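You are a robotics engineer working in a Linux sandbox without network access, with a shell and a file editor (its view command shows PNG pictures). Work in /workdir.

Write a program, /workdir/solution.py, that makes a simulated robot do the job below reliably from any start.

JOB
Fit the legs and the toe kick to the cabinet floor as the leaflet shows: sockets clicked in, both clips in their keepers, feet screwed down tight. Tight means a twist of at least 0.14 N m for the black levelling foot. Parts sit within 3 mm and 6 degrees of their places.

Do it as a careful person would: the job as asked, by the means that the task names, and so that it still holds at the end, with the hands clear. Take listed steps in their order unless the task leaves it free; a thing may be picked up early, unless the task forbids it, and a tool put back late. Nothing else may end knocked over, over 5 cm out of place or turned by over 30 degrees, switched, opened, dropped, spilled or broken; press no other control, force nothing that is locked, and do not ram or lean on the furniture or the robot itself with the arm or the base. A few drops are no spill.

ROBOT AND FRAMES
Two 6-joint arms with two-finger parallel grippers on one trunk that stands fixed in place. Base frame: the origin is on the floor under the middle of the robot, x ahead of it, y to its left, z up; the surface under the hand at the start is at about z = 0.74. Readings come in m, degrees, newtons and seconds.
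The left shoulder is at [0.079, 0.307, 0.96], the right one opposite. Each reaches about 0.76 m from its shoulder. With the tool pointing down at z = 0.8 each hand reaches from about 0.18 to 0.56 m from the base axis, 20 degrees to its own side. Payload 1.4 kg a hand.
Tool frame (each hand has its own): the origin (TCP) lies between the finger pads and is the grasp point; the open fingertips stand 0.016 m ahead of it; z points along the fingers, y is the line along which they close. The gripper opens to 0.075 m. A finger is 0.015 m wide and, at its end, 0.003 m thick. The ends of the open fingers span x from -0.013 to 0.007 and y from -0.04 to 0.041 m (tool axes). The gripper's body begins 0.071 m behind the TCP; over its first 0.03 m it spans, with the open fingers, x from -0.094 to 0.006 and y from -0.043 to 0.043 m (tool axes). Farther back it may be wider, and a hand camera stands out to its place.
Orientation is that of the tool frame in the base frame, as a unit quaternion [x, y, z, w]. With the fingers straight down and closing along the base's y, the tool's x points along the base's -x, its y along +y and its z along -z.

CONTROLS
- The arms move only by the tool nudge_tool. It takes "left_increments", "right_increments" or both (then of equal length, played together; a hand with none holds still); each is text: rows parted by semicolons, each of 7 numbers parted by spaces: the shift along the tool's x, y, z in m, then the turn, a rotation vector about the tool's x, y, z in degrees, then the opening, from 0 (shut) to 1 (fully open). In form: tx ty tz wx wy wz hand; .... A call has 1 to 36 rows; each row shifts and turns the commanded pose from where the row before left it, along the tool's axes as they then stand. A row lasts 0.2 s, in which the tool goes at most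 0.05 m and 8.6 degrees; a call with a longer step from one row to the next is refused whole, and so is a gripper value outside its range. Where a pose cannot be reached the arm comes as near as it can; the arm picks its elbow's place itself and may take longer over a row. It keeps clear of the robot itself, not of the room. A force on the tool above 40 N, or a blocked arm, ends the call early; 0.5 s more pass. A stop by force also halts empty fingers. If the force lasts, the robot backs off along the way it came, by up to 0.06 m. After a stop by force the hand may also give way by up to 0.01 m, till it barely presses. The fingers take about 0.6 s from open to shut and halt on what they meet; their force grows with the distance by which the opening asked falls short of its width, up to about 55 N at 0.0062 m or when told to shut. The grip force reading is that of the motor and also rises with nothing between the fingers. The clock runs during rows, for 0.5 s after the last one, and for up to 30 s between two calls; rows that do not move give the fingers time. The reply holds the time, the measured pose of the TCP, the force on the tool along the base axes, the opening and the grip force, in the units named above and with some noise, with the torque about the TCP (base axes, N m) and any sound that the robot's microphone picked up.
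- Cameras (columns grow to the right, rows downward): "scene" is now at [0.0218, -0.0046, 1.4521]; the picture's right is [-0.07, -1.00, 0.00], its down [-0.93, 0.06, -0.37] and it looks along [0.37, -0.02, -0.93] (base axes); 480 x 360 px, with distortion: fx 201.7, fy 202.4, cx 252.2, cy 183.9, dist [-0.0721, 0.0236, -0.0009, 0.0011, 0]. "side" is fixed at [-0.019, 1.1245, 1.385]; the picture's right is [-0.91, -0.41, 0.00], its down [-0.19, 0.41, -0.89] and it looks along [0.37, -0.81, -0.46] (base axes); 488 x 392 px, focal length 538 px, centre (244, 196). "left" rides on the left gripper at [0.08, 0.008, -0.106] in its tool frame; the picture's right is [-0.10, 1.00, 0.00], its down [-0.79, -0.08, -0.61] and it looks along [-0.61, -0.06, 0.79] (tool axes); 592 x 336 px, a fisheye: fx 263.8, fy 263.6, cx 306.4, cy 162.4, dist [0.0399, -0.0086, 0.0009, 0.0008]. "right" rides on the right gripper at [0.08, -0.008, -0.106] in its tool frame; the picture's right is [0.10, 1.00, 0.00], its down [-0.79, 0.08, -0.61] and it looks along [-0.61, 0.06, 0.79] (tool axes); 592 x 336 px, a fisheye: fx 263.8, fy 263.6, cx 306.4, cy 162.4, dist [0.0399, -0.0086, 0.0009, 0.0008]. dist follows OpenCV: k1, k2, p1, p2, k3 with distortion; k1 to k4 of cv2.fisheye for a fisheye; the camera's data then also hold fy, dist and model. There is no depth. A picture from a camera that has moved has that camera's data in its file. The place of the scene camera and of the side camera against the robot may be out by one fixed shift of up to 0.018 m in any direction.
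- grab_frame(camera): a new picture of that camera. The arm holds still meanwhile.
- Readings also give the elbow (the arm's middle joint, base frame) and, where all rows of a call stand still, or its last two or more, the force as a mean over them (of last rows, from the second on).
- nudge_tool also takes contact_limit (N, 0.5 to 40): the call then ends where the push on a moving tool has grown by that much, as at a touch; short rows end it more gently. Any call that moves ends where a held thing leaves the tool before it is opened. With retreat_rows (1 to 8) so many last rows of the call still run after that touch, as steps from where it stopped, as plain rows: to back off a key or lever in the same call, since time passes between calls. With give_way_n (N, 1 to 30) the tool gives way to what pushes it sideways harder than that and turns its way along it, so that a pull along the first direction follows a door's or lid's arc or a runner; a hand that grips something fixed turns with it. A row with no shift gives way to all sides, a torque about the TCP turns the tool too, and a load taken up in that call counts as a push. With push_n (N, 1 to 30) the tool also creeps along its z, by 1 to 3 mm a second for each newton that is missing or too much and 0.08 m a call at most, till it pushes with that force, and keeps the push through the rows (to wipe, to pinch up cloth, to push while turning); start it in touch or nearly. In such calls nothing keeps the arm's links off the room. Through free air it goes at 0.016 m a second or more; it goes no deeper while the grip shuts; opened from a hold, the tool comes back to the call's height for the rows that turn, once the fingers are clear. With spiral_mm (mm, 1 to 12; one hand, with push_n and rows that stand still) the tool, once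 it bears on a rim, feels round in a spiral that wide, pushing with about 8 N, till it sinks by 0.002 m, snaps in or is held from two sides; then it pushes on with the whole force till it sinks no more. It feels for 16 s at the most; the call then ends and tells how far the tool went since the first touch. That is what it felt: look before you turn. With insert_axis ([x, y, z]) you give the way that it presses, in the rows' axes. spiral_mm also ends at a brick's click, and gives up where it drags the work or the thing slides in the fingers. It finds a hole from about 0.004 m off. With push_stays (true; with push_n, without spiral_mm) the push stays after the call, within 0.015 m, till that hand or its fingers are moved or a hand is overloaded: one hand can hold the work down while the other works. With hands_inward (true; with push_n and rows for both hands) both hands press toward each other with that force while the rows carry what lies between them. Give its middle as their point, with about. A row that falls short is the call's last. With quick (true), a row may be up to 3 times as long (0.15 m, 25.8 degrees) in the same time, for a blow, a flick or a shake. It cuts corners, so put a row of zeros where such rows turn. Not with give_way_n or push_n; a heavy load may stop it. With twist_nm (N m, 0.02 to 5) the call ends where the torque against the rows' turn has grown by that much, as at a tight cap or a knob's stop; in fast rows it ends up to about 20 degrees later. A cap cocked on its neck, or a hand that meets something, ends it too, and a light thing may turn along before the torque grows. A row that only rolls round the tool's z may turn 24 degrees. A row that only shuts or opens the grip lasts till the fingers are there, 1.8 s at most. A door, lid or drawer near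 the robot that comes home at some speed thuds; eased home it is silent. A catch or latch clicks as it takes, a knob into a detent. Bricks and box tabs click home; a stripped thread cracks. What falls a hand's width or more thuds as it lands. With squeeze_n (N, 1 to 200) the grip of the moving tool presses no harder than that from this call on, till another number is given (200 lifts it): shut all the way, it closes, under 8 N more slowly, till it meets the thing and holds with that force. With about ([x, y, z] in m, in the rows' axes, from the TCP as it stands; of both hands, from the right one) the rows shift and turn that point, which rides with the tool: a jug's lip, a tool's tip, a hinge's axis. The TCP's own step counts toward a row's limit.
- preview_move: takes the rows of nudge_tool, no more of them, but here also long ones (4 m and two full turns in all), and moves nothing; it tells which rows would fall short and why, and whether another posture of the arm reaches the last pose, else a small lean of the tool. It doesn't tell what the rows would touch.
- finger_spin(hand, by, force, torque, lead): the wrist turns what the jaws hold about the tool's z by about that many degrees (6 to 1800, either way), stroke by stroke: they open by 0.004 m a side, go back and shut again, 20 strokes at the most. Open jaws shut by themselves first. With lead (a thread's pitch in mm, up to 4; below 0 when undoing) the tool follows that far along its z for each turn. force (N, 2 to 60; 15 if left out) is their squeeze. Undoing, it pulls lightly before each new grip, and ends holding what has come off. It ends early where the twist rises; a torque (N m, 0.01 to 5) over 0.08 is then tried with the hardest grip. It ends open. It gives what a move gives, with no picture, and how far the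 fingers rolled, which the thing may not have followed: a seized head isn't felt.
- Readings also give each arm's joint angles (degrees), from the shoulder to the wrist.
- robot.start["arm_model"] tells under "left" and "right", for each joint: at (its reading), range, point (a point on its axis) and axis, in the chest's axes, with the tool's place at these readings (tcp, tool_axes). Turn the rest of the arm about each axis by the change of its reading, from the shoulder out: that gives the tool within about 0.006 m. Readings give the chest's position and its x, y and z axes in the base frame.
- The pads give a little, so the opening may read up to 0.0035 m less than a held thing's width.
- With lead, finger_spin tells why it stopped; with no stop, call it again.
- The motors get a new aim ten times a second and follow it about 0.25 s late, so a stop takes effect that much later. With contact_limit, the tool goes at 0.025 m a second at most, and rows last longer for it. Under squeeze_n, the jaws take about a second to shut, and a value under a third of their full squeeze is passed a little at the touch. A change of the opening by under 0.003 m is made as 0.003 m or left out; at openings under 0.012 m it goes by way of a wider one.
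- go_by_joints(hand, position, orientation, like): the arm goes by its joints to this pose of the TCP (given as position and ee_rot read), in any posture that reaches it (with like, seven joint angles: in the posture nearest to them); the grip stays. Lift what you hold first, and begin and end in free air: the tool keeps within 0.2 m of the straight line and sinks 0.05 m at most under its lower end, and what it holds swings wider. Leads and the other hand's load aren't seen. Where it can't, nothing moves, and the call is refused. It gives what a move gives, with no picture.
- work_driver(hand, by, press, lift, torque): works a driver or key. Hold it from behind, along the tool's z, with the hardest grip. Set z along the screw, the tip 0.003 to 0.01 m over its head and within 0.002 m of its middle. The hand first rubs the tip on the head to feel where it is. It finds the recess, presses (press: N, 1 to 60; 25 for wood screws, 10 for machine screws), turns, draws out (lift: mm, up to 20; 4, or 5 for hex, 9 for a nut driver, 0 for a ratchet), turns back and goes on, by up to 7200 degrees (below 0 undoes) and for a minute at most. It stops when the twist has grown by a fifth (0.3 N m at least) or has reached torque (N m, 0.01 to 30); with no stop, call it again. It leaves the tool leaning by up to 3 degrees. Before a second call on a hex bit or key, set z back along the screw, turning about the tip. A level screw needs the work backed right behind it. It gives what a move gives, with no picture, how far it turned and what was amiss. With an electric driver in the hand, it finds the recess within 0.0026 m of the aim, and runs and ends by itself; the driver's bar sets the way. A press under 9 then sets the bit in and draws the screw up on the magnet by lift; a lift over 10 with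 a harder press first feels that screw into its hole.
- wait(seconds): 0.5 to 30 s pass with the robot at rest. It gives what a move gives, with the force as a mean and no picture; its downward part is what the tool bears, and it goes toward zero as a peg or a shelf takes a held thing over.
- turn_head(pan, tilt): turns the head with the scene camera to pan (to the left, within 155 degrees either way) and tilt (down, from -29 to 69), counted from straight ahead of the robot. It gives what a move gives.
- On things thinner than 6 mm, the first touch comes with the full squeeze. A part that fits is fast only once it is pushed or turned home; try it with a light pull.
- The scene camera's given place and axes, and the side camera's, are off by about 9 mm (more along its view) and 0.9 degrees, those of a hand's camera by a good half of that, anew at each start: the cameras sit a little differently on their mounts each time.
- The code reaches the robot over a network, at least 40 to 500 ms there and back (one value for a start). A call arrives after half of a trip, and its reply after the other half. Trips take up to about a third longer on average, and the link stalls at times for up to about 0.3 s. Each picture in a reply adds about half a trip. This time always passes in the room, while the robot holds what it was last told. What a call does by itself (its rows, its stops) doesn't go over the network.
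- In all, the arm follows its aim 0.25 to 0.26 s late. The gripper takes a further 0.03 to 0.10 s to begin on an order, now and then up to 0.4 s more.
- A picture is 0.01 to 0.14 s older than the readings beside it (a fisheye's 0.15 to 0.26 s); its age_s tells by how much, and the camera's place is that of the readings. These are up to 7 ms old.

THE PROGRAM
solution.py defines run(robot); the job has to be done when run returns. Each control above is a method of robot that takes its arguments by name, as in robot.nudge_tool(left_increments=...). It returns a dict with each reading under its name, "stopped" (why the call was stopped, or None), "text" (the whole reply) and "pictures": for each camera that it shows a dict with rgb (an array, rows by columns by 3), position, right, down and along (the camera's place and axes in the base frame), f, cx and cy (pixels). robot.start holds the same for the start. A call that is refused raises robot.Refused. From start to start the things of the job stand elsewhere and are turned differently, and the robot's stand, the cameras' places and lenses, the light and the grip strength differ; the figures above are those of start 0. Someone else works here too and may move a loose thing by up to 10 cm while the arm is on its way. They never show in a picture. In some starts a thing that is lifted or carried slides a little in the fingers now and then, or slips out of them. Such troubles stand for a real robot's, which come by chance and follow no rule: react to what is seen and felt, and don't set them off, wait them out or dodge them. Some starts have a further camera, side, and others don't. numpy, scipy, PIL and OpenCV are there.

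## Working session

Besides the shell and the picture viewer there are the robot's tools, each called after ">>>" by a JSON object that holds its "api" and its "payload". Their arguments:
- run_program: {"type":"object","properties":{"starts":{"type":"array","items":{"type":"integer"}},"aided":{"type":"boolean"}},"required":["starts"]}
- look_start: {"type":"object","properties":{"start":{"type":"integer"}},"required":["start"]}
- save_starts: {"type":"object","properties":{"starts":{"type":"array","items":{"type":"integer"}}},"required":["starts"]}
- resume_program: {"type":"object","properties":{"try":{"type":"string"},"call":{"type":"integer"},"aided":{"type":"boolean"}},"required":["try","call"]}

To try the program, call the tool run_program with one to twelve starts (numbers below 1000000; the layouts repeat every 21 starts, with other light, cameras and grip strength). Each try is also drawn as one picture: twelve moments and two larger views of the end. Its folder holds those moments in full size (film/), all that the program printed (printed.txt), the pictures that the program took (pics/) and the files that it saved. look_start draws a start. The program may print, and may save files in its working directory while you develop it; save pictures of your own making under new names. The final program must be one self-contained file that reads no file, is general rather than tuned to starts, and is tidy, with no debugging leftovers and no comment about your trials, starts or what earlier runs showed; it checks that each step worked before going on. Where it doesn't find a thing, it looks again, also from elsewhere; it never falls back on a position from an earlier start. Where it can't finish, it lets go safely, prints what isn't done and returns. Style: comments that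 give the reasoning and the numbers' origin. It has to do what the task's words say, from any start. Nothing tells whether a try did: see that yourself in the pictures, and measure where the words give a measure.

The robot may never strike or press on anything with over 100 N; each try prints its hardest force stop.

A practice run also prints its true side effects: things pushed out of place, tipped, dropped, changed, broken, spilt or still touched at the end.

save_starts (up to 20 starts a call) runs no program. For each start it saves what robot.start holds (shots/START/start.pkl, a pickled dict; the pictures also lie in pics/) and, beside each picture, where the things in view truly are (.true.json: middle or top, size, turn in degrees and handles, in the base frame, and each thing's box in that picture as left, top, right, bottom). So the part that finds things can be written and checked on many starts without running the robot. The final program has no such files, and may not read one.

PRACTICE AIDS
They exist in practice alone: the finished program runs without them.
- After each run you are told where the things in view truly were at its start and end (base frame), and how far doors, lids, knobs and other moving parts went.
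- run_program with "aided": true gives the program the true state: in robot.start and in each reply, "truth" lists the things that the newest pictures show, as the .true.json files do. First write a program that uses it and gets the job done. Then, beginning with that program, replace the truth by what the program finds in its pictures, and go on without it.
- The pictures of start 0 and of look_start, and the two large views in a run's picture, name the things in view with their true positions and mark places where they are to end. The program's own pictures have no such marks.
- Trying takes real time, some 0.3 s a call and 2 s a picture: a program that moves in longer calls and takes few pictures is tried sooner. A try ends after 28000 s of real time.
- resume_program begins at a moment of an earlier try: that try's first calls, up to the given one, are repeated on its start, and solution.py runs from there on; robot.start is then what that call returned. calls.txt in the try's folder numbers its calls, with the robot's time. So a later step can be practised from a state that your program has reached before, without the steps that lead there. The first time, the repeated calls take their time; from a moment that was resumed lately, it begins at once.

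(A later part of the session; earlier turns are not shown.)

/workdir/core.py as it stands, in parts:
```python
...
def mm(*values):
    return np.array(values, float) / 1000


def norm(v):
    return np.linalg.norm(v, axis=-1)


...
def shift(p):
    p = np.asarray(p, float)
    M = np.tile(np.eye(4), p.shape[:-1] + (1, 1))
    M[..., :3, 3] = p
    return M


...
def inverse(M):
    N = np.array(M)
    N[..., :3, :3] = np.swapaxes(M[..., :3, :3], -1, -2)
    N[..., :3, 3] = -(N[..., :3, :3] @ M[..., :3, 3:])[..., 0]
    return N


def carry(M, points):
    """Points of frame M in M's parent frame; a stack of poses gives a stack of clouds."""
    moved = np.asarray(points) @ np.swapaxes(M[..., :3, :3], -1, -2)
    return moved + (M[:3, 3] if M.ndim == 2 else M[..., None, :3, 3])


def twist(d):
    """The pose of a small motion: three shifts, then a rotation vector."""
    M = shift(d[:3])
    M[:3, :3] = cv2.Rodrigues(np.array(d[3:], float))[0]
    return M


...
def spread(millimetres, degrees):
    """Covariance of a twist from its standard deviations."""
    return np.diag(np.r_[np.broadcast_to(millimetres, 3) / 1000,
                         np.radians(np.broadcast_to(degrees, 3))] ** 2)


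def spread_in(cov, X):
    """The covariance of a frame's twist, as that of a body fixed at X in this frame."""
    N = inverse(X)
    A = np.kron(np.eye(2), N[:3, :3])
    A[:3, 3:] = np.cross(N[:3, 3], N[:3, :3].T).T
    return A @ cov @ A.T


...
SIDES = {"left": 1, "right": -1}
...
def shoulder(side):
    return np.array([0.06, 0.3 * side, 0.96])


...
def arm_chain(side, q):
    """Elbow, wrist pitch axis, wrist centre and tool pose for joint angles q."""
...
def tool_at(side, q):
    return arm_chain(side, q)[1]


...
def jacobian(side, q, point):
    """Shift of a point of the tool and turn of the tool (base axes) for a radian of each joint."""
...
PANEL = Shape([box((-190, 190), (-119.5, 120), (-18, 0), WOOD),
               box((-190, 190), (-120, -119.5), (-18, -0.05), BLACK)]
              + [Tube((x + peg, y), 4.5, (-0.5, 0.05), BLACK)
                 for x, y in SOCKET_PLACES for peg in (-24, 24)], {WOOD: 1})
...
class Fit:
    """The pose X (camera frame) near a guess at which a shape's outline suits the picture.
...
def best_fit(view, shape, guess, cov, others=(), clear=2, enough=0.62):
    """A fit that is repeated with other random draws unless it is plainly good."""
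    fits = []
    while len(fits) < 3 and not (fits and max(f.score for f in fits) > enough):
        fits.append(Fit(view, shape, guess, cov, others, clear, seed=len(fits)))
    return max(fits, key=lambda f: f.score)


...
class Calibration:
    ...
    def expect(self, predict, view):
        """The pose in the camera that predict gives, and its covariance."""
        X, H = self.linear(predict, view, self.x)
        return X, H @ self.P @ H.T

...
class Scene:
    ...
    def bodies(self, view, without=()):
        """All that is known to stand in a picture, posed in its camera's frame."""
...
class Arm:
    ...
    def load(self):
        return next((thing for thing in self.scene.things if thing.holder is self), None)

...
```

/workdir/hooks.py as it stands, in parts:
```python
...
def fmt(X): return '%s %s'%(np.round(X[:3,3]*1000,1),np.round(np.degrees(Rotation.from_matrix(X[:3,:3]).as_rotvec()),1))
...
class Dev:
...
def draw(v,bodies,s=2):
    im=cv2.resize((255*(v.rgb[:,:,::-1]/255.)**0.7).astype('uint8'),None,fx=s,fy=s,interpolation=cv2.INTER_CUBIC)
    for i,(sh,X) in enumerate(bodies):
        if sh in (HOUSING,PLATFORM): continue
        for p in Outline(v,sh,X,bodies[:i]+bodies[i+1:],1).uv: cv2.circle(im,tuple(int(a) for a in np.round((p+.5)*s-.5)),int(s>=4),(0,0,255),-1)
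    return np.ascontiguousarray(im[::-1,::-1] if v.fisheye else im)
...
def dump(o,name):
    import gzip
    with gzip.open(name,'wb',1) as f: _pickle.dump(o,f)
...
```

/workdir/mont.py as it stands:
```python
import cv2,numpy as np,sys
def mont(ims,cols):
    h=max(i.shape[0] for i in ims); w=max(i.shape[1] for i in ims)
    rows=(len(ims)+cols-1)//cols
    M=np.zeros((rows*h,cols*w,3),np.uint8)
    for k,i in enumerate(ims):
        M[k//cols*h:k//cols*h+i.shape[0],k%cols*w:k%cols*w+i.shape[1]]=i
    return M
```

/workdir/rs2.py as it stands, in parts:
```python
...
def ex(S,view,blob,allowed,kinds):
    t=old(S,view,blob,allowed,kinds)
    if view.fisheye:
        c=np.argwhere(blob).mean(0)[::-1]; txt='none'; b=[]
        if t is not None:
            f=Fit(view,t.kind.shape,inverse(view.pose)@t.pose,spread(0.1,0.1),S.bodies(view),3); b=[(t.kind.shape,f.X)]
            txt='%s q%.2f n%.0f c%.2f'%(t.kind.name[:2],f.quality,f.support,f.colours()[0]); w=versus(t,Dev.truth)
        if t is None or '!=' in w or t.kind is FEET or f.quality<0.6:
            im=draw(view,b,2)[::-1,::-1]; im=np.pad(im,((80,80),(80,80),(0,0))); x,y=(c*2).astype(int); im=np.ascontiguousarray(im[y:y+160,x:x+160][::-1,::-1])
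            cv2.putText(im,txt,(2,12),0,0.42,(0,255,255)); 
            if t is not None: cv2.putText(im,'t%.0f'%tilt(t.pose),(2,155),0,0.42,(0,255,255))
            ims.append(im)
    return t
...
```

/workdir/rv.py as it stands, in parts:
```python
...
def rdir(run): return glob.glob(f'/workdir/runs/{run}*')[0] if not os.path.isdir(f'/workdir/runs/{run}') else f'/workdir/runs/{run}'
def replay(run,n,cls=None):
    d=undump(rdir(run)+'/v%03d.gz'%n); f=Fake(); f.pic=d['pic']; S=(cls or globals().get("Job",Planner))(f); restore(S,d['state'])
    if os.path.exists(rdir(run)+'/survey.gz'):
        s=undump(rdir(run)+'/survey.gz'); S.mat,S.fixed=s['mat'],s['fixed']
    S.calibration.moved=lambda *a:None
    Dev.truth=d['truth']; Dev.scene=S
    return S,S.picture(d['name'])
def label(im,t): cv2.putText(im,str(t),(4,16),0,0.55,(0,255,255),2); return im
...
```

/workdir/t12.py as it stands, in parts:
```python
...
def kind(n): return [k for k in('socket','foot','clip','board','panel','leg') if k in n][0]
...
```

View /workdir/tmp/a.png

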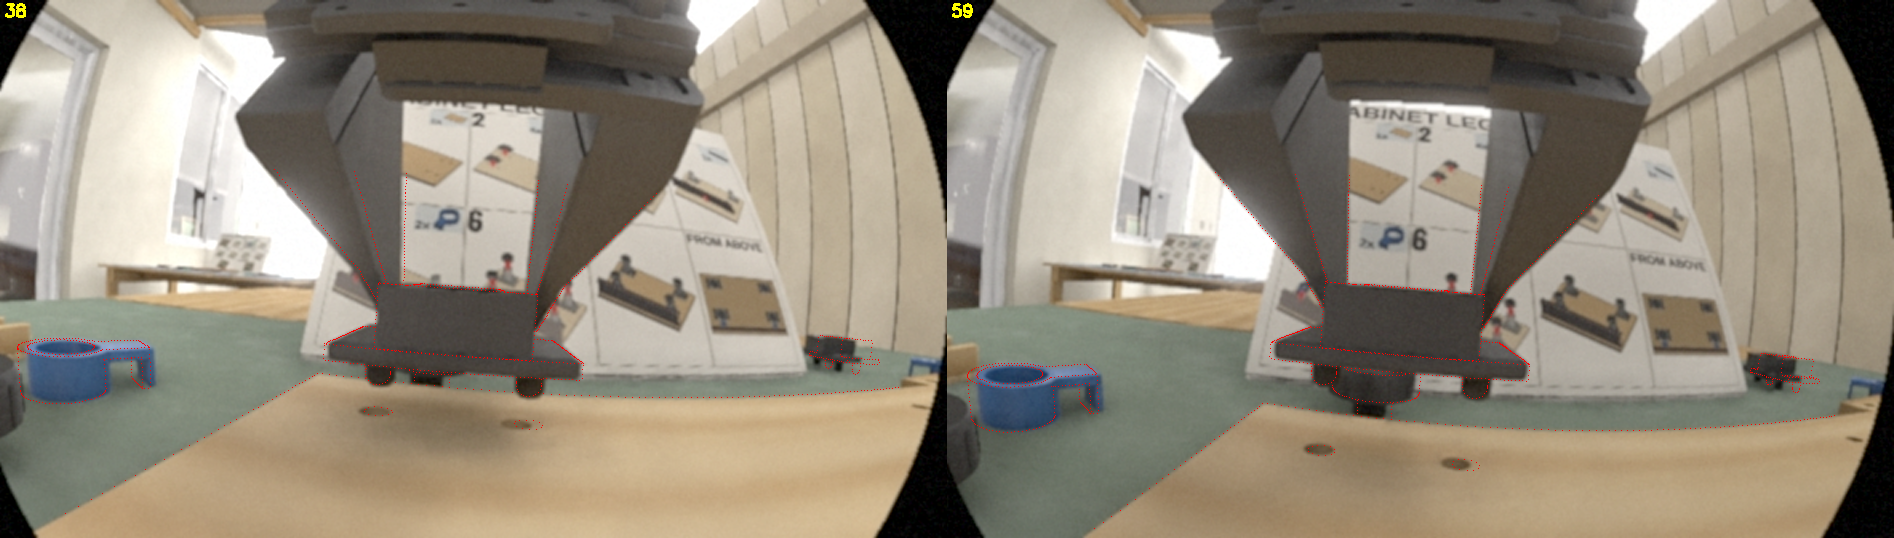

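```bash
cd /workdir && cat > t25.py <<'E'
from rv import *
S,v=replay('031_start0',38)
print(v.focal,v.centre,v.dist)
c=S.calibration
X,cov=c.expect(c.panel_in,v)
print('prior sd',np.sqrt(np.diag(cov))*[1000,1000,1000,57,57,57])
others=S.bodies(v,[PANEL])
ims=[]
for sl in (spread(.3,.05),spread(3,1),spread(6,2)):
  for seed in range(3):
    f=Fit(v,PANEL,X,cov+sl,others,5,seed); hole=np.abs(f.outline.local[:,2]-0.00005)<1e-6
    print('q%.2f n%.0f'%(f.quality,f.support),'holes w',f.outline.weight[hole].sum(),fmt(inverse(X)@f.X),'cam in panel',inverse(f.X)[:3,3]*1000,'at seat',(carry(inverse(X)@f.X,mm(-130,80,0))-mm(-130,80,0))*1000)
  ims.append(draw(v,[(PANEL,f.X)],4)[500:1000,600:1500])
cv2.imwrite('tmp/a.png',mont(ims,2))
E
python3 t25.py
```

```text
[263.8 263.6] [306.4 162.4] [ 0. -0.  0.  0.]
prior sd [0.6 0.7 0.6 0.1 0.1 0.1]
q0.80 n210 holes w 42.18813411722112 [-0.  -0.9 -1.8] [-0.3 -0.1  0.1] cam in panel [-124.8  -49.3   44.5] at seat [-0.1 -1.  -2.3]
q0.80 n210 holes w 42.188716482662265 [-0.  -0.9 -1.8] [-0.3 -0.1  0.1] cam in panel [-124.8  -49.3   44.5] at seat [-0.1 -1.  -2.4]
q0.80 n210 holes w 42.18812955291929 [-0.  -0.8 -1.8] [-0.2 -0.1  0.1] cam in panel [-124.9  -49.3   44.5] at seat [-0.1 -1.  -2.4]
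q0.83 n221 holes w 42.02255833332879 [-3.3  2.  -3.5] [ 0.2 -0.3 -0.5] cam in panel [-120.8  -53.    47. ] at seat [-2.6  3.1 -3.8]
q0.84 n222 holes w 42.02309936853206 [-3.4  1.9 -3.5] [ 0.2 -0.3 -0.5] cam in panel [-120.8  -53.    47. ] at seat [-2.6  3.1 -3.8]
q0.84 n222 holes w 42.024120239381496 [-3.4  1.9 -3.5] [ 0.2 -0.3 -0.5] cam in panel [-120.8  -53.    47. ] at seat [-2.6  3.1 -3.9]
q0.83 n221 holes w 42.0157169551355 [-3.7  1.9 -3.6] [ 0.3 -0.3 -0.6] cam in panel [-120.4  -53.1   47.2] at seat [-2.8  3.3 -3.9]
q0.84 n223 holes w 42.0208058338587 [-3.7  1.9 -3.7] [ 0.3 -0.3 -0.6] cam in panel [-120.4  -53.1   47.2] at seat [-2.7  3.3 -3.9]
q0.83 n221 holes w 42.01080298716691 [-3.7  1.9 -3.6] [ 0.3 -0.3 -0.6] cam in panel [-120.4  -53.2   47.2] at seat [-2.8  3.4 -3.9]
```

View /workdir/tmp/a.png

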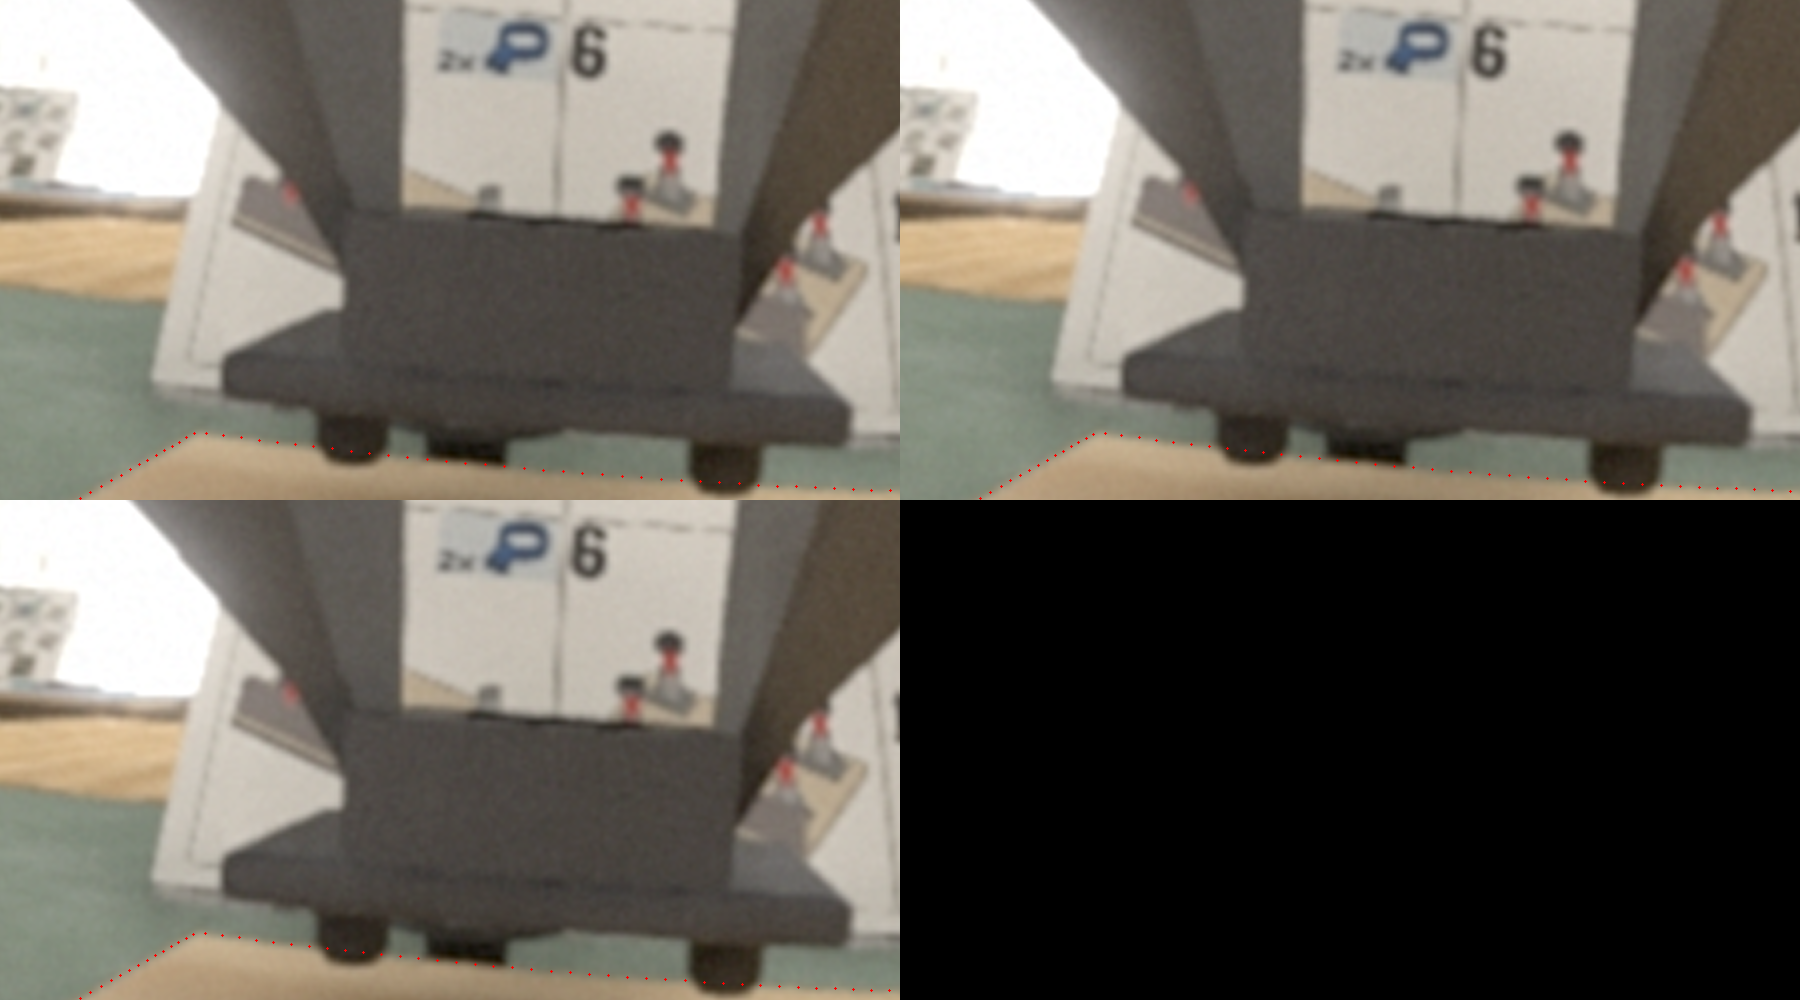

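```bash
cd /workdir && cat > d1.py <<'E'
from rv import *
import pickle
log=lambda *a:None
for run in sys.argv[1:]:
    out=[]; last=None
    for f in sorted(glob.glob(rdir(run)+'/v*.gz')):
        n=int(f[-6:-3])
        try: S,v=replay(run,n)
        except Exception as e: continue
        if v.name not in SIDES or S.calibration.panel is None: continue
        if last is not None and last[0]==v.name and np.abs(last[1]-v.joints).max()<3: continue
        c=S.calibration; X,cov=c.expect(c.panel_in,v)
        fit=best_fit(v,PANEL,X,cov+spread_in(spread(3,0.6),X),S.bodies(v,[PANEL]),5,enough=0.7)
        if fit.quality<0.6 or fit.support<80: continue
        last=v.name,v.joints
        P=[u for u in Dev.truth if 'panel' in u['name']]
        out.append(dict(n=n,name=v.name,q=v.joints,given=v.given,tool=v.tool,X=fit.X,info=fit.info,pred=X,cov=cov,panel=S.panel,truth=P and P[0],load=S.arms[v.name].load and S.arms[v.name].load.kind.name,x=c.x.copy()))
    pickle.dump(out,open(f'tmp/d1_{run}.pkl','wb')); print(run,len(out))
E
(python3 d1.py 031_start0 031_start3 031_start4 031_start10 & python3 d1.py 031_start5 031_start6 031_start7 031_start9; wait); cat c3.py | head -60
```

```text
031_start5 22
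031_start6 59
031_start7 77
031_start9 63
031_start0 34
031_start3 43
031_start4 44
031_start10 91
from rv import *
import pickle
from scipy.optimize import least_squares
np.set_printoptions(precision=2)
D=pickle.load(open('tmp/c1.pkl','rb'))
def grav(side,q):
    pts,tool=arm_chain(side,q); R=lambda p: norm((p-shoulder(side))[:2])
    com=carry(tool,[-0.044,0,-0.1]); J=jacobian(side,q,[-0.044,0,-0.1])[2]*0.8*9.8
    J[1]-=9.8*(1.0*R(pts[0])+1.0*(R(pts[0])+R(pts[1]))/2+0.5*R(pts[1])); J[2]-=9.8*(0.5+0.5)*(R(pts[1])-R(pts[0]))
    return J
for st,(tp,data) in D.items():
  for name in SIDES:
    side=SIDES[name]; dd=[d for d in data if d['name']==name]
    for k,d in enumerate(dd):
        d['g']=grav(side,d['q']); d['s']=np.sign(d['q']-dd[k-1]['q']); n=np.linalg.inv(d['info']/2+np.eye(6))+spread_in(spread(0.5,0.1),d['X']); d['W']=np.linalg.cholesky(np.linalg.inv(n)).T
    for model in ('base+size','base+size+grav2','base+size+back2'):
        def res(x,raw=False):
            P=shift(np.add(tp['centre'],[0,0,0.009]))@rot(2,tp['yaw']+x[12]); r=[]
            for d in dd:
                o=x[:6].copy(); B=np.eye(4); q=d['q']
                if 'grav' in model: o+=x[20:26]*d['g']
                if 'back' in model: o+=x[20:26]*d['s']
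                if 'scale' in model: o+=x[13:19]*np.radians(q)
                if 'sincos' in model: o+=x[19:25]*np.sin(np.radians(q))+x[25:31]*np.cos(np.radians(q))
                if 'base' in model: B=shift(shoulder(side))@twist(x[13:19]/100)@shift(-shoulder(side))
                a,b=tool_at(side,[q,q+o]); C=B@b@inverse(a)@d['given']@twist(x[6:12]/1000)
                XX=d['X'].copy(); XX[:3,3]*=1+x[19]/100; e=untwist(inverse(inverse(C)@P)@XX); r.append(untwist(inverse(C)@P@inverse(XX))*[1000,1000,1000,57,57,57] if raw else d['W']@e)
            return np.array(r) if raw else np.r_[np.ravel(r),x[12]/0.3,x[6:12]/8,x[13:]/3,x[:6]/5]
        s=least_squares(res,np.zeros(26 if '2' in model else 20),max_nfev=8); x=s.x
        print(st,name,model,'chi%.2f'%np.sqrt(np.mean(s.fun[:6*len(dd)]**2)),res(x,True).std(0),x[:6] if model in('off','off+grav') else '',x[13:19],x[19:],x[6:12])
```

```bash
cd /workdir && cat > d2.py <<'E'
from rv import *
import pickle
from scipy.optimize import least_squares
np.set_printoptions(precision=2)
def grav(side,q):
    pts,tool=arm_chain(side,q); R=lambda p: norm((p-shoulder(side))[:2])
    J=-jacobian(side,q,[-0.03,0,-0.12])[2]*0.8*9.8
    J[1]+=9.8*(1.0*R(pts[0])+1.0*(R(pts[0])+R(pts[1]))/2+0.5*R(pts[1])); J[2]+=9.8*(0.5+0.5)*(R(pts[1])-R(pts[0]))
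    return J
def load(run,name):
    dd=[d for d in pickle.load(open(f'tmp/d1_{run}.pkl','rb')) if d['name']==name]
    for k,d in enumerate(dd):
        d['g']=grav(SIDES[name],d['q']); n=np.linalg.inv(d['info']/2+np.eye(6))+spread_in(spread(0.3,0.06),d['X']); d['W']=np.linalg.cholesky(np.linalg.inv(n)).T
    return dd
if __name__=='__main__':
 for run in sys.argv[2:]:
  for name in SIDES:
    side=SIDES[name]; dd=load(run,name)
    if len(dd)<14: continue
    P=dd[-1]['panel']; Q=np.array([d['q'] for d in dd]); G=np.array([d['g'] for d in dd]); given=np.array([d['given'] for d in dd]); A=inverse(tool_at(side,Q))@given
    XX=np.array([d['X'] for d in dd]); W=np.array([d['W'] for d in dd])
    for model in sys.argv[1].split(','):
        def res(x):
            o=x[:6]+0*Q
            if 'grav' in model: o=o+x[18:24]*G
            if 'back' in model: o=o+x[24:30]*np.tanh(G/0.05)
            if 'scale' in model: o=o+x[24:30]*np.radians(Q)
            B=shift(shoulder(side))@twist(x[12:18]/1000)@shift(-shoulder(side))
            T=tool_at(side,Q+o)
            if 'len' in model:
                pts,_=arm_chain(side,Q+o); T=shift(x[24]/100*(pts[:,0]-shoulder(side))+x[25]/100*(pts[:,1]-pts[:,0])+x[26]/100*(pts[:,2]-pts[:,1]))@T
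            C=B@T@A@twist(x[6:12]/1000)
            D=inverse(inverse(C)@P)@XX; e=np.c_[D[:,:3,3],Rotation.from_matrix(D[:,:3,:3]).as_rotvec()]
            r=np.einsum('nij,nj->ni',W,e); r=r/(1+(r**2).sum(1,keepdims=True)/100)**0.25
            return np.r_[r.ravel(),x[6:12]/8,x[12:18]/10,x[:6]/5,x[18:]/3]
        s=least_squares(res,np.zeros(30),max_nfev=15); x=s.x
        print(run[4:],name[0],len(dd),'%-10s'%model,'chi%.2f'%np.sqrt(np.mean(s.fun[:6*len(dd)]**2)),'off',x[:6],'g',x[18:24],'b',x[24:30],'base',x[12:18].round(0))
    print('   Grange',G.min(0),G.max(0))
E
python3 d2.py base,grav,grav+back,grav+scale 031_start0 031_start6 031_start7 031_start9 031_start10 | sed 's/  */ /g; s/\[ /[/g; s/ \]/]/g' | cut -c1-230
```

```text
start0 r 29 base chi1.64 off [-0. 1.98 1.2 -6.73 0.24 1.14] g [0. 0. 0. 0. 0. 0.] b [0. 0. 0. 0. 0. 0.] base [-23. 2. 10. -6. -23. -0.]
start0 r 29 grav chi1.47 off [0.16 -1.33 4.32 -5.41 0.12 1.09] g [-0. 0.14 -0.75 0.34 -6.34 0.08] b [0. 0. 0. 0. 0. 0.] base [-20. 2. -5. -7. -14. 0.]
start0 r 29 grav+back chi1.47 off [0.16 -0.97 3.22 -5.23 0.14 1.08] g [-0. 0.14 -0.81 0.48 -3.78 -0.] b [0. -0.35 1.16 -0.05 -0.35 -0.05] base [-20. 2. -6. -7. -14. 0.]
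start0 r 29 grav+scale chi1.35 off [0.15 4.06 -3.68 -3.91 0.1 1.11] g [0. -0.43 0.52 0.33 -2.82 0.35] b [-0.36 2.22 0.27 -0.26 -0.27 -0.05] base [-23. 3. -4. -6. -16. 0.]
 Grange [-0. 7.93 4.16 -0.2 -0.02 -0.01] [-0. 13.85 4.95 0.58 0.13 0.01]
start6 l 35 base chi1.35 off [0. 1.34 0.15 -2.61 -0.95 2.36] g [0. 0. 0. 0. 0. 0.] b [0. 0. 0. 0. 0. 0.] base [-9. 2. 1. 4. -19. 0.]
start6 l 35 grav chi1.05 off [-0.02 -0.8 0.36 -2.65 -0.89 2.36] g [-0. 0.08 0.17 0.7 0.74 -0.85] b [0. 0. 0. 0. 0. 0.] base [-6. 2. -1. 4. -12. -0.]
start6 l 35 grav+back chi1.04 off [-0.02 -0.61 0.28 -2.64 -0.89 2.36] g [-0. 0.08 0.17 0.55 -0.76 -0.02] b [-0. -0.22 0.1 0.02 0.13 -0.38] base [-6. 2. -1. 4. -13. 0.]
start6 l 35 grav+scale chi0.98 off [-0.04 -0.75 1.57 -2.43 -0.91 2.32] g [-0. 0.17 -0.06 0.72 -0.1 0.09] b [-0.13 -1.11 -0.32 -0.15 -0.44 -0.03] base [-7. 2. -0. 4. -12. -0.]
 Grange [-0. 6.21 3.5 -0.15 -0.2 -0.] [-0. 12.02 4.59 0.25 0.11 0.01]
start6 r 24 base chi1.27 off [0.74 0.92 -0.05 -0.17 -2.67 0.3] g [0. 0. 0. 0. 0. 0.] b [0. 0. 0. 0. 0. 0.] base [-3. 2. -5. -1. -12. 0.]
start6 r 24 grav chi1.24 off [0.76 0.81 -0.91 -0.46 -2.64 0.28] g [-0. -0. 0.27 0.47 1.72 0.72] b [0. 0. 0. 0. 0. 0.] base [-3. 2. -1. -0. -13. 0.]
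start6 r 24 grav+back chi1.19 off [0.78 0.75 -0.69 -0.67 -2.69 0.2] g [0. -0.01 0.31 0. 5.47 0.04] b [-0. 0.27 -0.25 0.11 -0.29 0.78] base [-2. 2. 1. 0. -13. 0.]
start6 r 24 grav+scale chi1.19 off [0.79 0.86 0.64 -0.6 -2.61 0.28] g [-0. -0.03 0.09 0.78 1.51 0.02] b [-0.07 -0.03 -0.3 -0.07 -0.31 -0.1] base [-2. 2. -0. -0. -12. 0.]
 Grange [-0. 5.76 4. -0.12 -0.11 0.] [-0. 12.95 4.77 0.38 0.01 0.01]
start7 r 66 base chi1.02 off [-0.25 1.47 -0.55 -1.75 0.75 -2.34] g [0. 0. 0. 0. 0. 0.] b [0. 0. 0. 0. 0. 0.] base [-12. -0. 0. -3. -13. -0.]
start7 r 66 grav chi0.96 off [-0.14 0.48 -0.44 -1.95 0.64 -2.42] g [0. 0.03 0.13 0.18 -0.72 -2.06] b [0. 0. 0. 0. 0. 0.] base [-10. -0. 0. -3. -10. -0.]
start7 r 66 grav+back chi0.94 off [-0.13 0.36 -0.28 -1.97 0.62 -2.45] g [0. 0.03 0.12 -0.12 -0.22 -0.05] b [-0. 0.13 -0.1 0.05 -0.04 -0.99] base [-10. -0. 0. -3. -10. -0.]
start7 r 66 grav+scale chi0.91 off [-0.17 0.41 0.41 -0.79 0.65 -2.35] g [0. 0.02 0.03 -0.67 -1.78 -1.24] b [-0.04 -0.14 -0.42 -0.66 -0.49 -0.03] base [-10. 0. -4. -3. -10. -0.]
 Grange [-0. 3.66 3.08 -0.15 -0.11 -0.01] [-0. 13.01 4.8 0.47 0.09 0.]
start9 l 17 base chi1.22 off [-0.69 1.06 0.62 0.47 1.91 0.85] g [0. 0. 0. 0. 0. 0.] b [0. 0. 0. 0. 0. 0.] base [3. -1. -2. 0. -14. -0.]
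start9 l 17 grav chi1.13 off [-0.65 -0.11 0.05 0.42 1.76 0.82] g [0. 0.05 0.25 0.21 1.69 0.66] b [0. 0. 0. 0. 0. 0.] base [4. -1. -2. -1. -14. -0.]
start9 l 17 grav+back chi1.10 off [-0.67 0.06 -0.04 0.44 1.79 0.85] g [0. 0.04 0.24 0.17 2.73 0.05] b [-0. 0.02 -0.01 -0.03 -0.29 0.96] base [4. -1. -1. -0. -12. -0.]
start9 l 17 grav+scale chi1.00 off [-0.86 1.12 -1.65 0.82 1.68 0.81] g [0. 0.06 0.26 0.63 0.63 1.06] b [-0.44 -0.28 0.22 -0.01 -0.85 0.07] base [1. 2. 4. -1. -14. -0.]
 Grange [-0. 5.39 3.91 -0.09 -0.03 -0.] [-0. 13.32 4.84 0.41 0.24 0.]
start9 r 46 base chi1.09 off [0.54 0.8 -0.41 0.53 -1.65 -1.83] g [0. 0. 0. 0. 0. 0.] b [0. 0. 0. 0. 0. 0.] base [-1. 1. -1. 2. -3. 0.]
start9 r 46 grav chi0.97 off [0.59 -0.52 -0.03 0.49 -1.7 -1.81] g [0. 0.06 0.04 0.36 1.21 -2.38] b [0. 0. 0. 0. 0. 0.] base [0. 1. -2. 1. -0. 0.]
start9 r 46 grav+back chi0.95 off [0.63 -0.47 -0.04 0.46 -1.75 -1.85] g [-0. 0.06 0.07 0.33 3. -0.01] b [-0. -0.17 -0.01 -0. -0.21 -0.59] base [1. 1. -1. 2. 0. 0.]
start9 r 46 grav+scale chi0.93 off [0.63 -0.13 -0.46 1.58 -1.74 -1.82] g [-0. 0.01 0.15 -0.19 -0.47 -2.18] b [-0.09 0.05 -0.26 -0.6 -0.86 0.01] base [-0. 1. -2. 2. -1. 0.]
 Grange [-0. 6.2 3.8 -0.15 -0.05 -0.01] [-0. 13.04 4.81 0.38 0.21 0.]
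start10 l 48 base chi1.26 off [0.01 1.45 -0.26 1.01 0.05 -0.21] g [0. 0. 0. 0. 0. 0.] b [0. 0. 0. 0. 0. 0.] base [3. 0. -3. 1. -17. -0.]
start10 l 48 grav chi1.18 off [-0.03 -0. 0.13 0.98 0.11 -0.17] g [0. 0.05 0.06 0.27 -0.35 0.3] b [0. 0. 0. 0. 0. 0.] base [4. 0. -5. 0. -14. -0.]
start10 l 48 grav+back chi1.17 off [-0. 0.09 0.02 0.95 0.11 -0.18] g [0. 0.05 0.07 -0.04 -0.89 0.01] b [-0. 0.03 0.01 0.08 0.1 0.12] base [4. 0. -5. 0. -14. 0.]
start10 l 48 grav+scale chi1.12 off [-0.05 1.62 0.74 0.12 0.11 -0.17] g [0. -0.2 0.15 0.61 -0.46 -0.85] b [-0.01 1.31 -0.29 0.16 -0.28 -0.04] base [5. 0. -1. 1. -14. -0.]
 Grange [-0. 4.42 2.97 -0.29 -0.12 -0.] [-0. 13.35 4.9 0.51 0.23 0.02]
start10 r 43 base chi1.36 off [0.1 1.96 -0.22 -1.5 -0.39 -0.85] g [0. 0. 0. 0. 0. 0.] b [0. 0. 0. 0. 0. 0.] base [-6. 0. 4. 1. -19. 0.]
start10 r 43 grav chi1.24 off [0.06 0.5 0.13 -1.39 -0.32 -0.81] g [-0. 0.05 0.05 0.49 0.8 -1.09] b [0. 0. 0. 0. 0. 0.] base [-5. 1. 1. 0. -17. 0.]
start10 r 43 grav+back chi1.19 off [0.08 0.51 0.07 -1.57 -0.29 -0.83] g [-0. 0.03 0.09 0.08 2.79 -0.05] b [0. 0.18 0.03 0.12 -0.22 -1.05] base [-5. 1. 3. -0. -17. 0.]
start10 r 43 grav+scale chi1.21 off [0.09 1.15 -0.56 -1.72 -0.27 -0.81] g [-0. -0.02 0.15 0.71 0.41 -0.36] b [-0.12 0.4 0.12 0.18 -0.21 -0.03] base [-6. 1. 4. -1. -16. 0.]
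 Grange [-0. 5.24 3.19 -0.23 -0.19 -0.] [-0. 13.22 4.89 0.52 0.15 0.]
```

```bash
cd /workdir && f() { sed 's/  */ /g; s/\[ /[/g; s/ \]/]/g' | cut -c1-${W:-170}; }; grep -B14 -A8 -m1 '!!' runs/031_start3/log.txt | f; echo; grep -B16 -m1 '!!' runs/031_start9/log.txt | f
```

```text
1255 settle False 5 [-0.5 -1.3 -2.2] [-0.2 0.1 -0.]
1258 >> work 267 [0.1 -0.3 5.2] [0. 0. 0.] F [0.1 -1.5 0.7] T [0.02, -0.02, -0.02] w30.7
1260 >> work 268 [0.8 -1.1 -2.2] [-0.1 -0.4 0.1] F [-2.2 -4. 8.] T [0.06, -0.09, -0.04] w30.7
1263 >> work 269 [3.5 -2. -3.9] [-0.3 -0.7 0.] F [-2. -2.6 12.7] T [0.11, -0.14, -0.02] w30.7
1265 >> work 270 [-0.2 -0.1 0.1] [0.1 -0.2 0.1] F [-3.3 -4.6 0.2] T [0.07, -0.09, -0.02] w30.7
1269 picture 51 right call 273
1269 learn panel_in q0.95 s0.94 n179 [-1. -0.2 0.9] [0.1 0.1 0.1] off [0.2 0.6 0.1 0.7 -1.8 -0.9] panel err [-3.1 -1. -0.2] -0.1
1269 see True q0.71 s0.71 n58 c0.82 [-0. 0.6 -0.7] [-0.3 -0.7 0.] leg [-3 -1 0] y-0 t1/0 d0.20
1269 >> measure 51 True q0.71 [0.2 -0.1 0.] [0.5 0.6 0.] TRUE [0.1 -0.3 0.] y0 t0
1269 == result leg True [0.2 -0.1 0.] [0.5 0.6 0.] TRUE [0.1 -0.3 0.] y0 t0
1269 CHECKPOINT 273
1269 == STEP leg [412. -91.] call 273 t720 cpu112
1269 plan leg [633 189 779] left c5.5 g268 w0.0 lean30 room11 roll-9 -> lean30 room23 roll31 [412 -91 764] final 0.1s
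1278 picture 52 left call 277
1279 !! TROUBLE a leg is no longer where it was call 277 pic 52 work step fit_leg bring approach
1279 CHECKPOINT 277
1284 picture 53 scene call 279
1284 learn panel_in q0.90 s0.90 n393 [0.2 0. -0.1] [-0. 0.1 0.] off panel err [-3. -1.1 -0.2] -0.1
1288 picture 54 left call 281
1288 learn panel_in q0.86 s0.86 n74 [-0.1 0.5 0.2] [0.1 0. -0.1] off [-0.4 0.6 0.1 -3.8 1.8 0.2] panel err [-3. -1.1 -0.2] -0.1
1289 add leg [-4 -2 0] y2 t1/0 d0.30
1289 CHECKPOINT 281
1289 == STEP leg [412. -91.] call 281 t755 cpu115

1091 plan leg [718 -455 779] right c11.2 g175 w0.0 lean52 room13 roll18 -> lean52 room26 roll1 [449 70 764] final 0.3s
1093 picture 40 right call 210
1094 plan leg [718 -455 779] right c10.2 g175 w0.0 lean52 room13 roll18 -> lean52 room26 roll1 [449 70 764] final 0.3s
1095 picture 41 right call 212
1096 plan leg [718 -455 779] right c10.2 g175 w0.0 lean52 room13 roll18 -> lean52 room26 roll1 [449 70 764] final 0.2s
1098 picture 42 right call 214
1098 plan leg [718 -455 779] right c10.2 g175 w0.0 lean52 room13 roll18 -> lean52 room26 roll1 [449 70 764] final 0.3s
1100 picture 43 right call 216
1101 plan leg [718 -455 779] right c10.2 g175 w0.0 lean52 room13 roll18 -> lean52 room26 roll1 [449 70 764] final 0.2s
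1103 picture 44 right call 218
1103 plan leg [718 -455 779] right c10.2 g175 w0.0 lean52 room13 roll18 -> lean52 room26 roll1 [449 70 764] final 0.2s
1105 picture 45 right call 220
1106 plan leg [718 -455 779] right c10.2 g175 w0.0 lean52 room13 roll18 -> lean52 room26 roll1 [449 70 764] final 0.2s
1108 picture 46 right call 222
1108 plan leg [718 -455 779] right c10.2 g175 w0.0 lean52 room13 roll18 -> lean52 room26 roll1 [449 70 764] final 0.2s
1110 picture 47 right call 224
1110 !! TROUBLE no good view of a leg call 224 pic 47 work step fit_leg bring approach
```

```bash
cd /workdir && cat > mv.py <<'E'
# mv.py run:n run:n ... overlay of the stored state (no refit)
from rv import *
ims=[]; s=float(os.environ.get('S',1.3))
for a in sys.argv[1:]:
    run,n=a.split(':'); S,v=replay(run,int(n)); im=draw(v,[] if os.environ.get('RAW') else S.bodies(v),s)
    if os.environ.get('CROP'):
        x,y,w,h=[int(float(a)*s) for a in os.environ['CROP'].split(',')]; im=np.ascontiguousarray(im[y:y+h,x:x+w])
    ims.append(label(im,a))
cv2.imwrite('/workdir/tmp/a.png',mont(ims,int(os.environ.get('C',2))))
E
f() { sed 's/  */ /g; s/\[ /[/g; s/ \]/]/g' | cut -c1-${W:-170}; }; grep -h '!!' runs/031_start4/log.txt runs/031_start6/log.txt runs/031_start9/log.txt runs/031_start10/log.txt runs/031_start7/log.txt runs/031_start5/log.txt runs/031_start2/log.txt runs/031_start1/log.txt| f; python3 mv.py 031_start3:52 031_start9:40
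```

```text
 964 !! TROUBLE the fingers closed to 0.059 m on the socket call 112 pic 25 work step fit_socket bring grasp
1077 !! TROUBLE the socket is not in the fingers as it should be call 175 pic 38 work step fit_socket enter line_up watch
1147 !! TROUBLE a leg is no longer where it was call 216 pic 45 work step fit_leg bring approach
1270 !! TROUBLE the leg does not find its seat call 295 pic 59 work step fit_leg enter
1382 !! TROUBLE no good view of a leg call 364 pic 76 work step fit_leg bring approach
1418 !! TROUBLE no good view of a leg call 387 pic 86 work step fit_leg bring approach
1436 !! TROUBLE a leg is no longer where it was call 396 pic 89 work step fit_leg bring approach
1340 !! TROUBLE as the clip sits in the fingers, it cannot be fitted call 372 pic 67 work step fit_clip enter line_up
1478 !! TROUBLE no good view of a clip call 455 pic 83 work step fit_clip bring approach
1516 !! TROUBLE no good view of a clip call 473 pic 92 work step fit_clip bring approach
1551 !! TROUBLE no good view of a clip call 491 pic 101 work step fit_clip bring approach
1583 !! TROUBLE no good view of a clip call 509 pic 110 work step fit_clip bring approach
1614 !! TROUBLE no good view of a clip call 527 pic 119 work step fit_clip bring approach
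1651 !! TROUBLE no good view of a clip call 545 pic 128 work step fit_clip bring approach
1110 !! TROUBLE no good view of a leg call 224 pic 47 work step fit_leg bring approach
1447 !! TROUBLE no hand reaches the seat of the toe kick call 469 pic 92 work step fit_board approach plan
1450 !! TROUBLE no hand reaches the seat of the toe kick call 471 pic 93 work step fit_board approach plan
1451 !! TROUBLE no hand reaches the seat of the toe kick call 472 pic 94 work step fit_board approach plan
1477 !! TROUBLE as the clip sits in the fingers, it cannot be fitted call 448 pic 80 work step fit_clip enter line_up
1550 !! TROUBLE as the clip sits in the fingers, it cannot be fitted call 501 pic 89 work step fit_clip enter line_up
1579 !! TROUBLE as the clip sits in the fingers, it cannot be fitted call 528 pic 94 work step fit_clip enter line_up
1074 !! TROUBLE the socket does not find its seat call 164 pic 34 work step fit_socket enter
 487 !! TROUBLE the fingers closed to 0.069 m on the socket call 89 pic 19 work step fit_socket bring grasp
 978 !! TROUBLE no socket can be taken call 144 pic 27 work step fit_socket bring approach plan cheapest
 983 !! TROUBLE no socket can be taken call 146 pic 28 work step fit_socket bring approach plan cheapest
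 984 !! TROUBLE no socket can be taken call 147 pic 29 work step fit_socket bring approach plan cheapest
 985 !! TROUBLE no socket can be taken call 148 pic 30 work step fit_socket bring approach plan cheapest
 986 !! TROUBLE no socket can be taken call 149 pic 31 work step fit_socket bring approach plan cheapest
 987 !! TROUBLE no socket can be taken call 150 pic 32 work step fit_socket bring approach plan cheapest
 519 !! TROUBLE the right arm was stopped on its way: out of reach call 85 pic 21 work step fit_socket bring approach travel follow
 525 !! TROUBLE the right arm was stopped on its way: out of reach call 88 pic 22 work step fit_socket bring approach travel follow
 147 !! TROUBLE the fingers closed to 0.069 m on the socket call 42 pic 14 work step fit_socket bring grasp
 503 !! TROUBLE the socket does not find its seat call 100 pic 23 work step fit_socket enter
```

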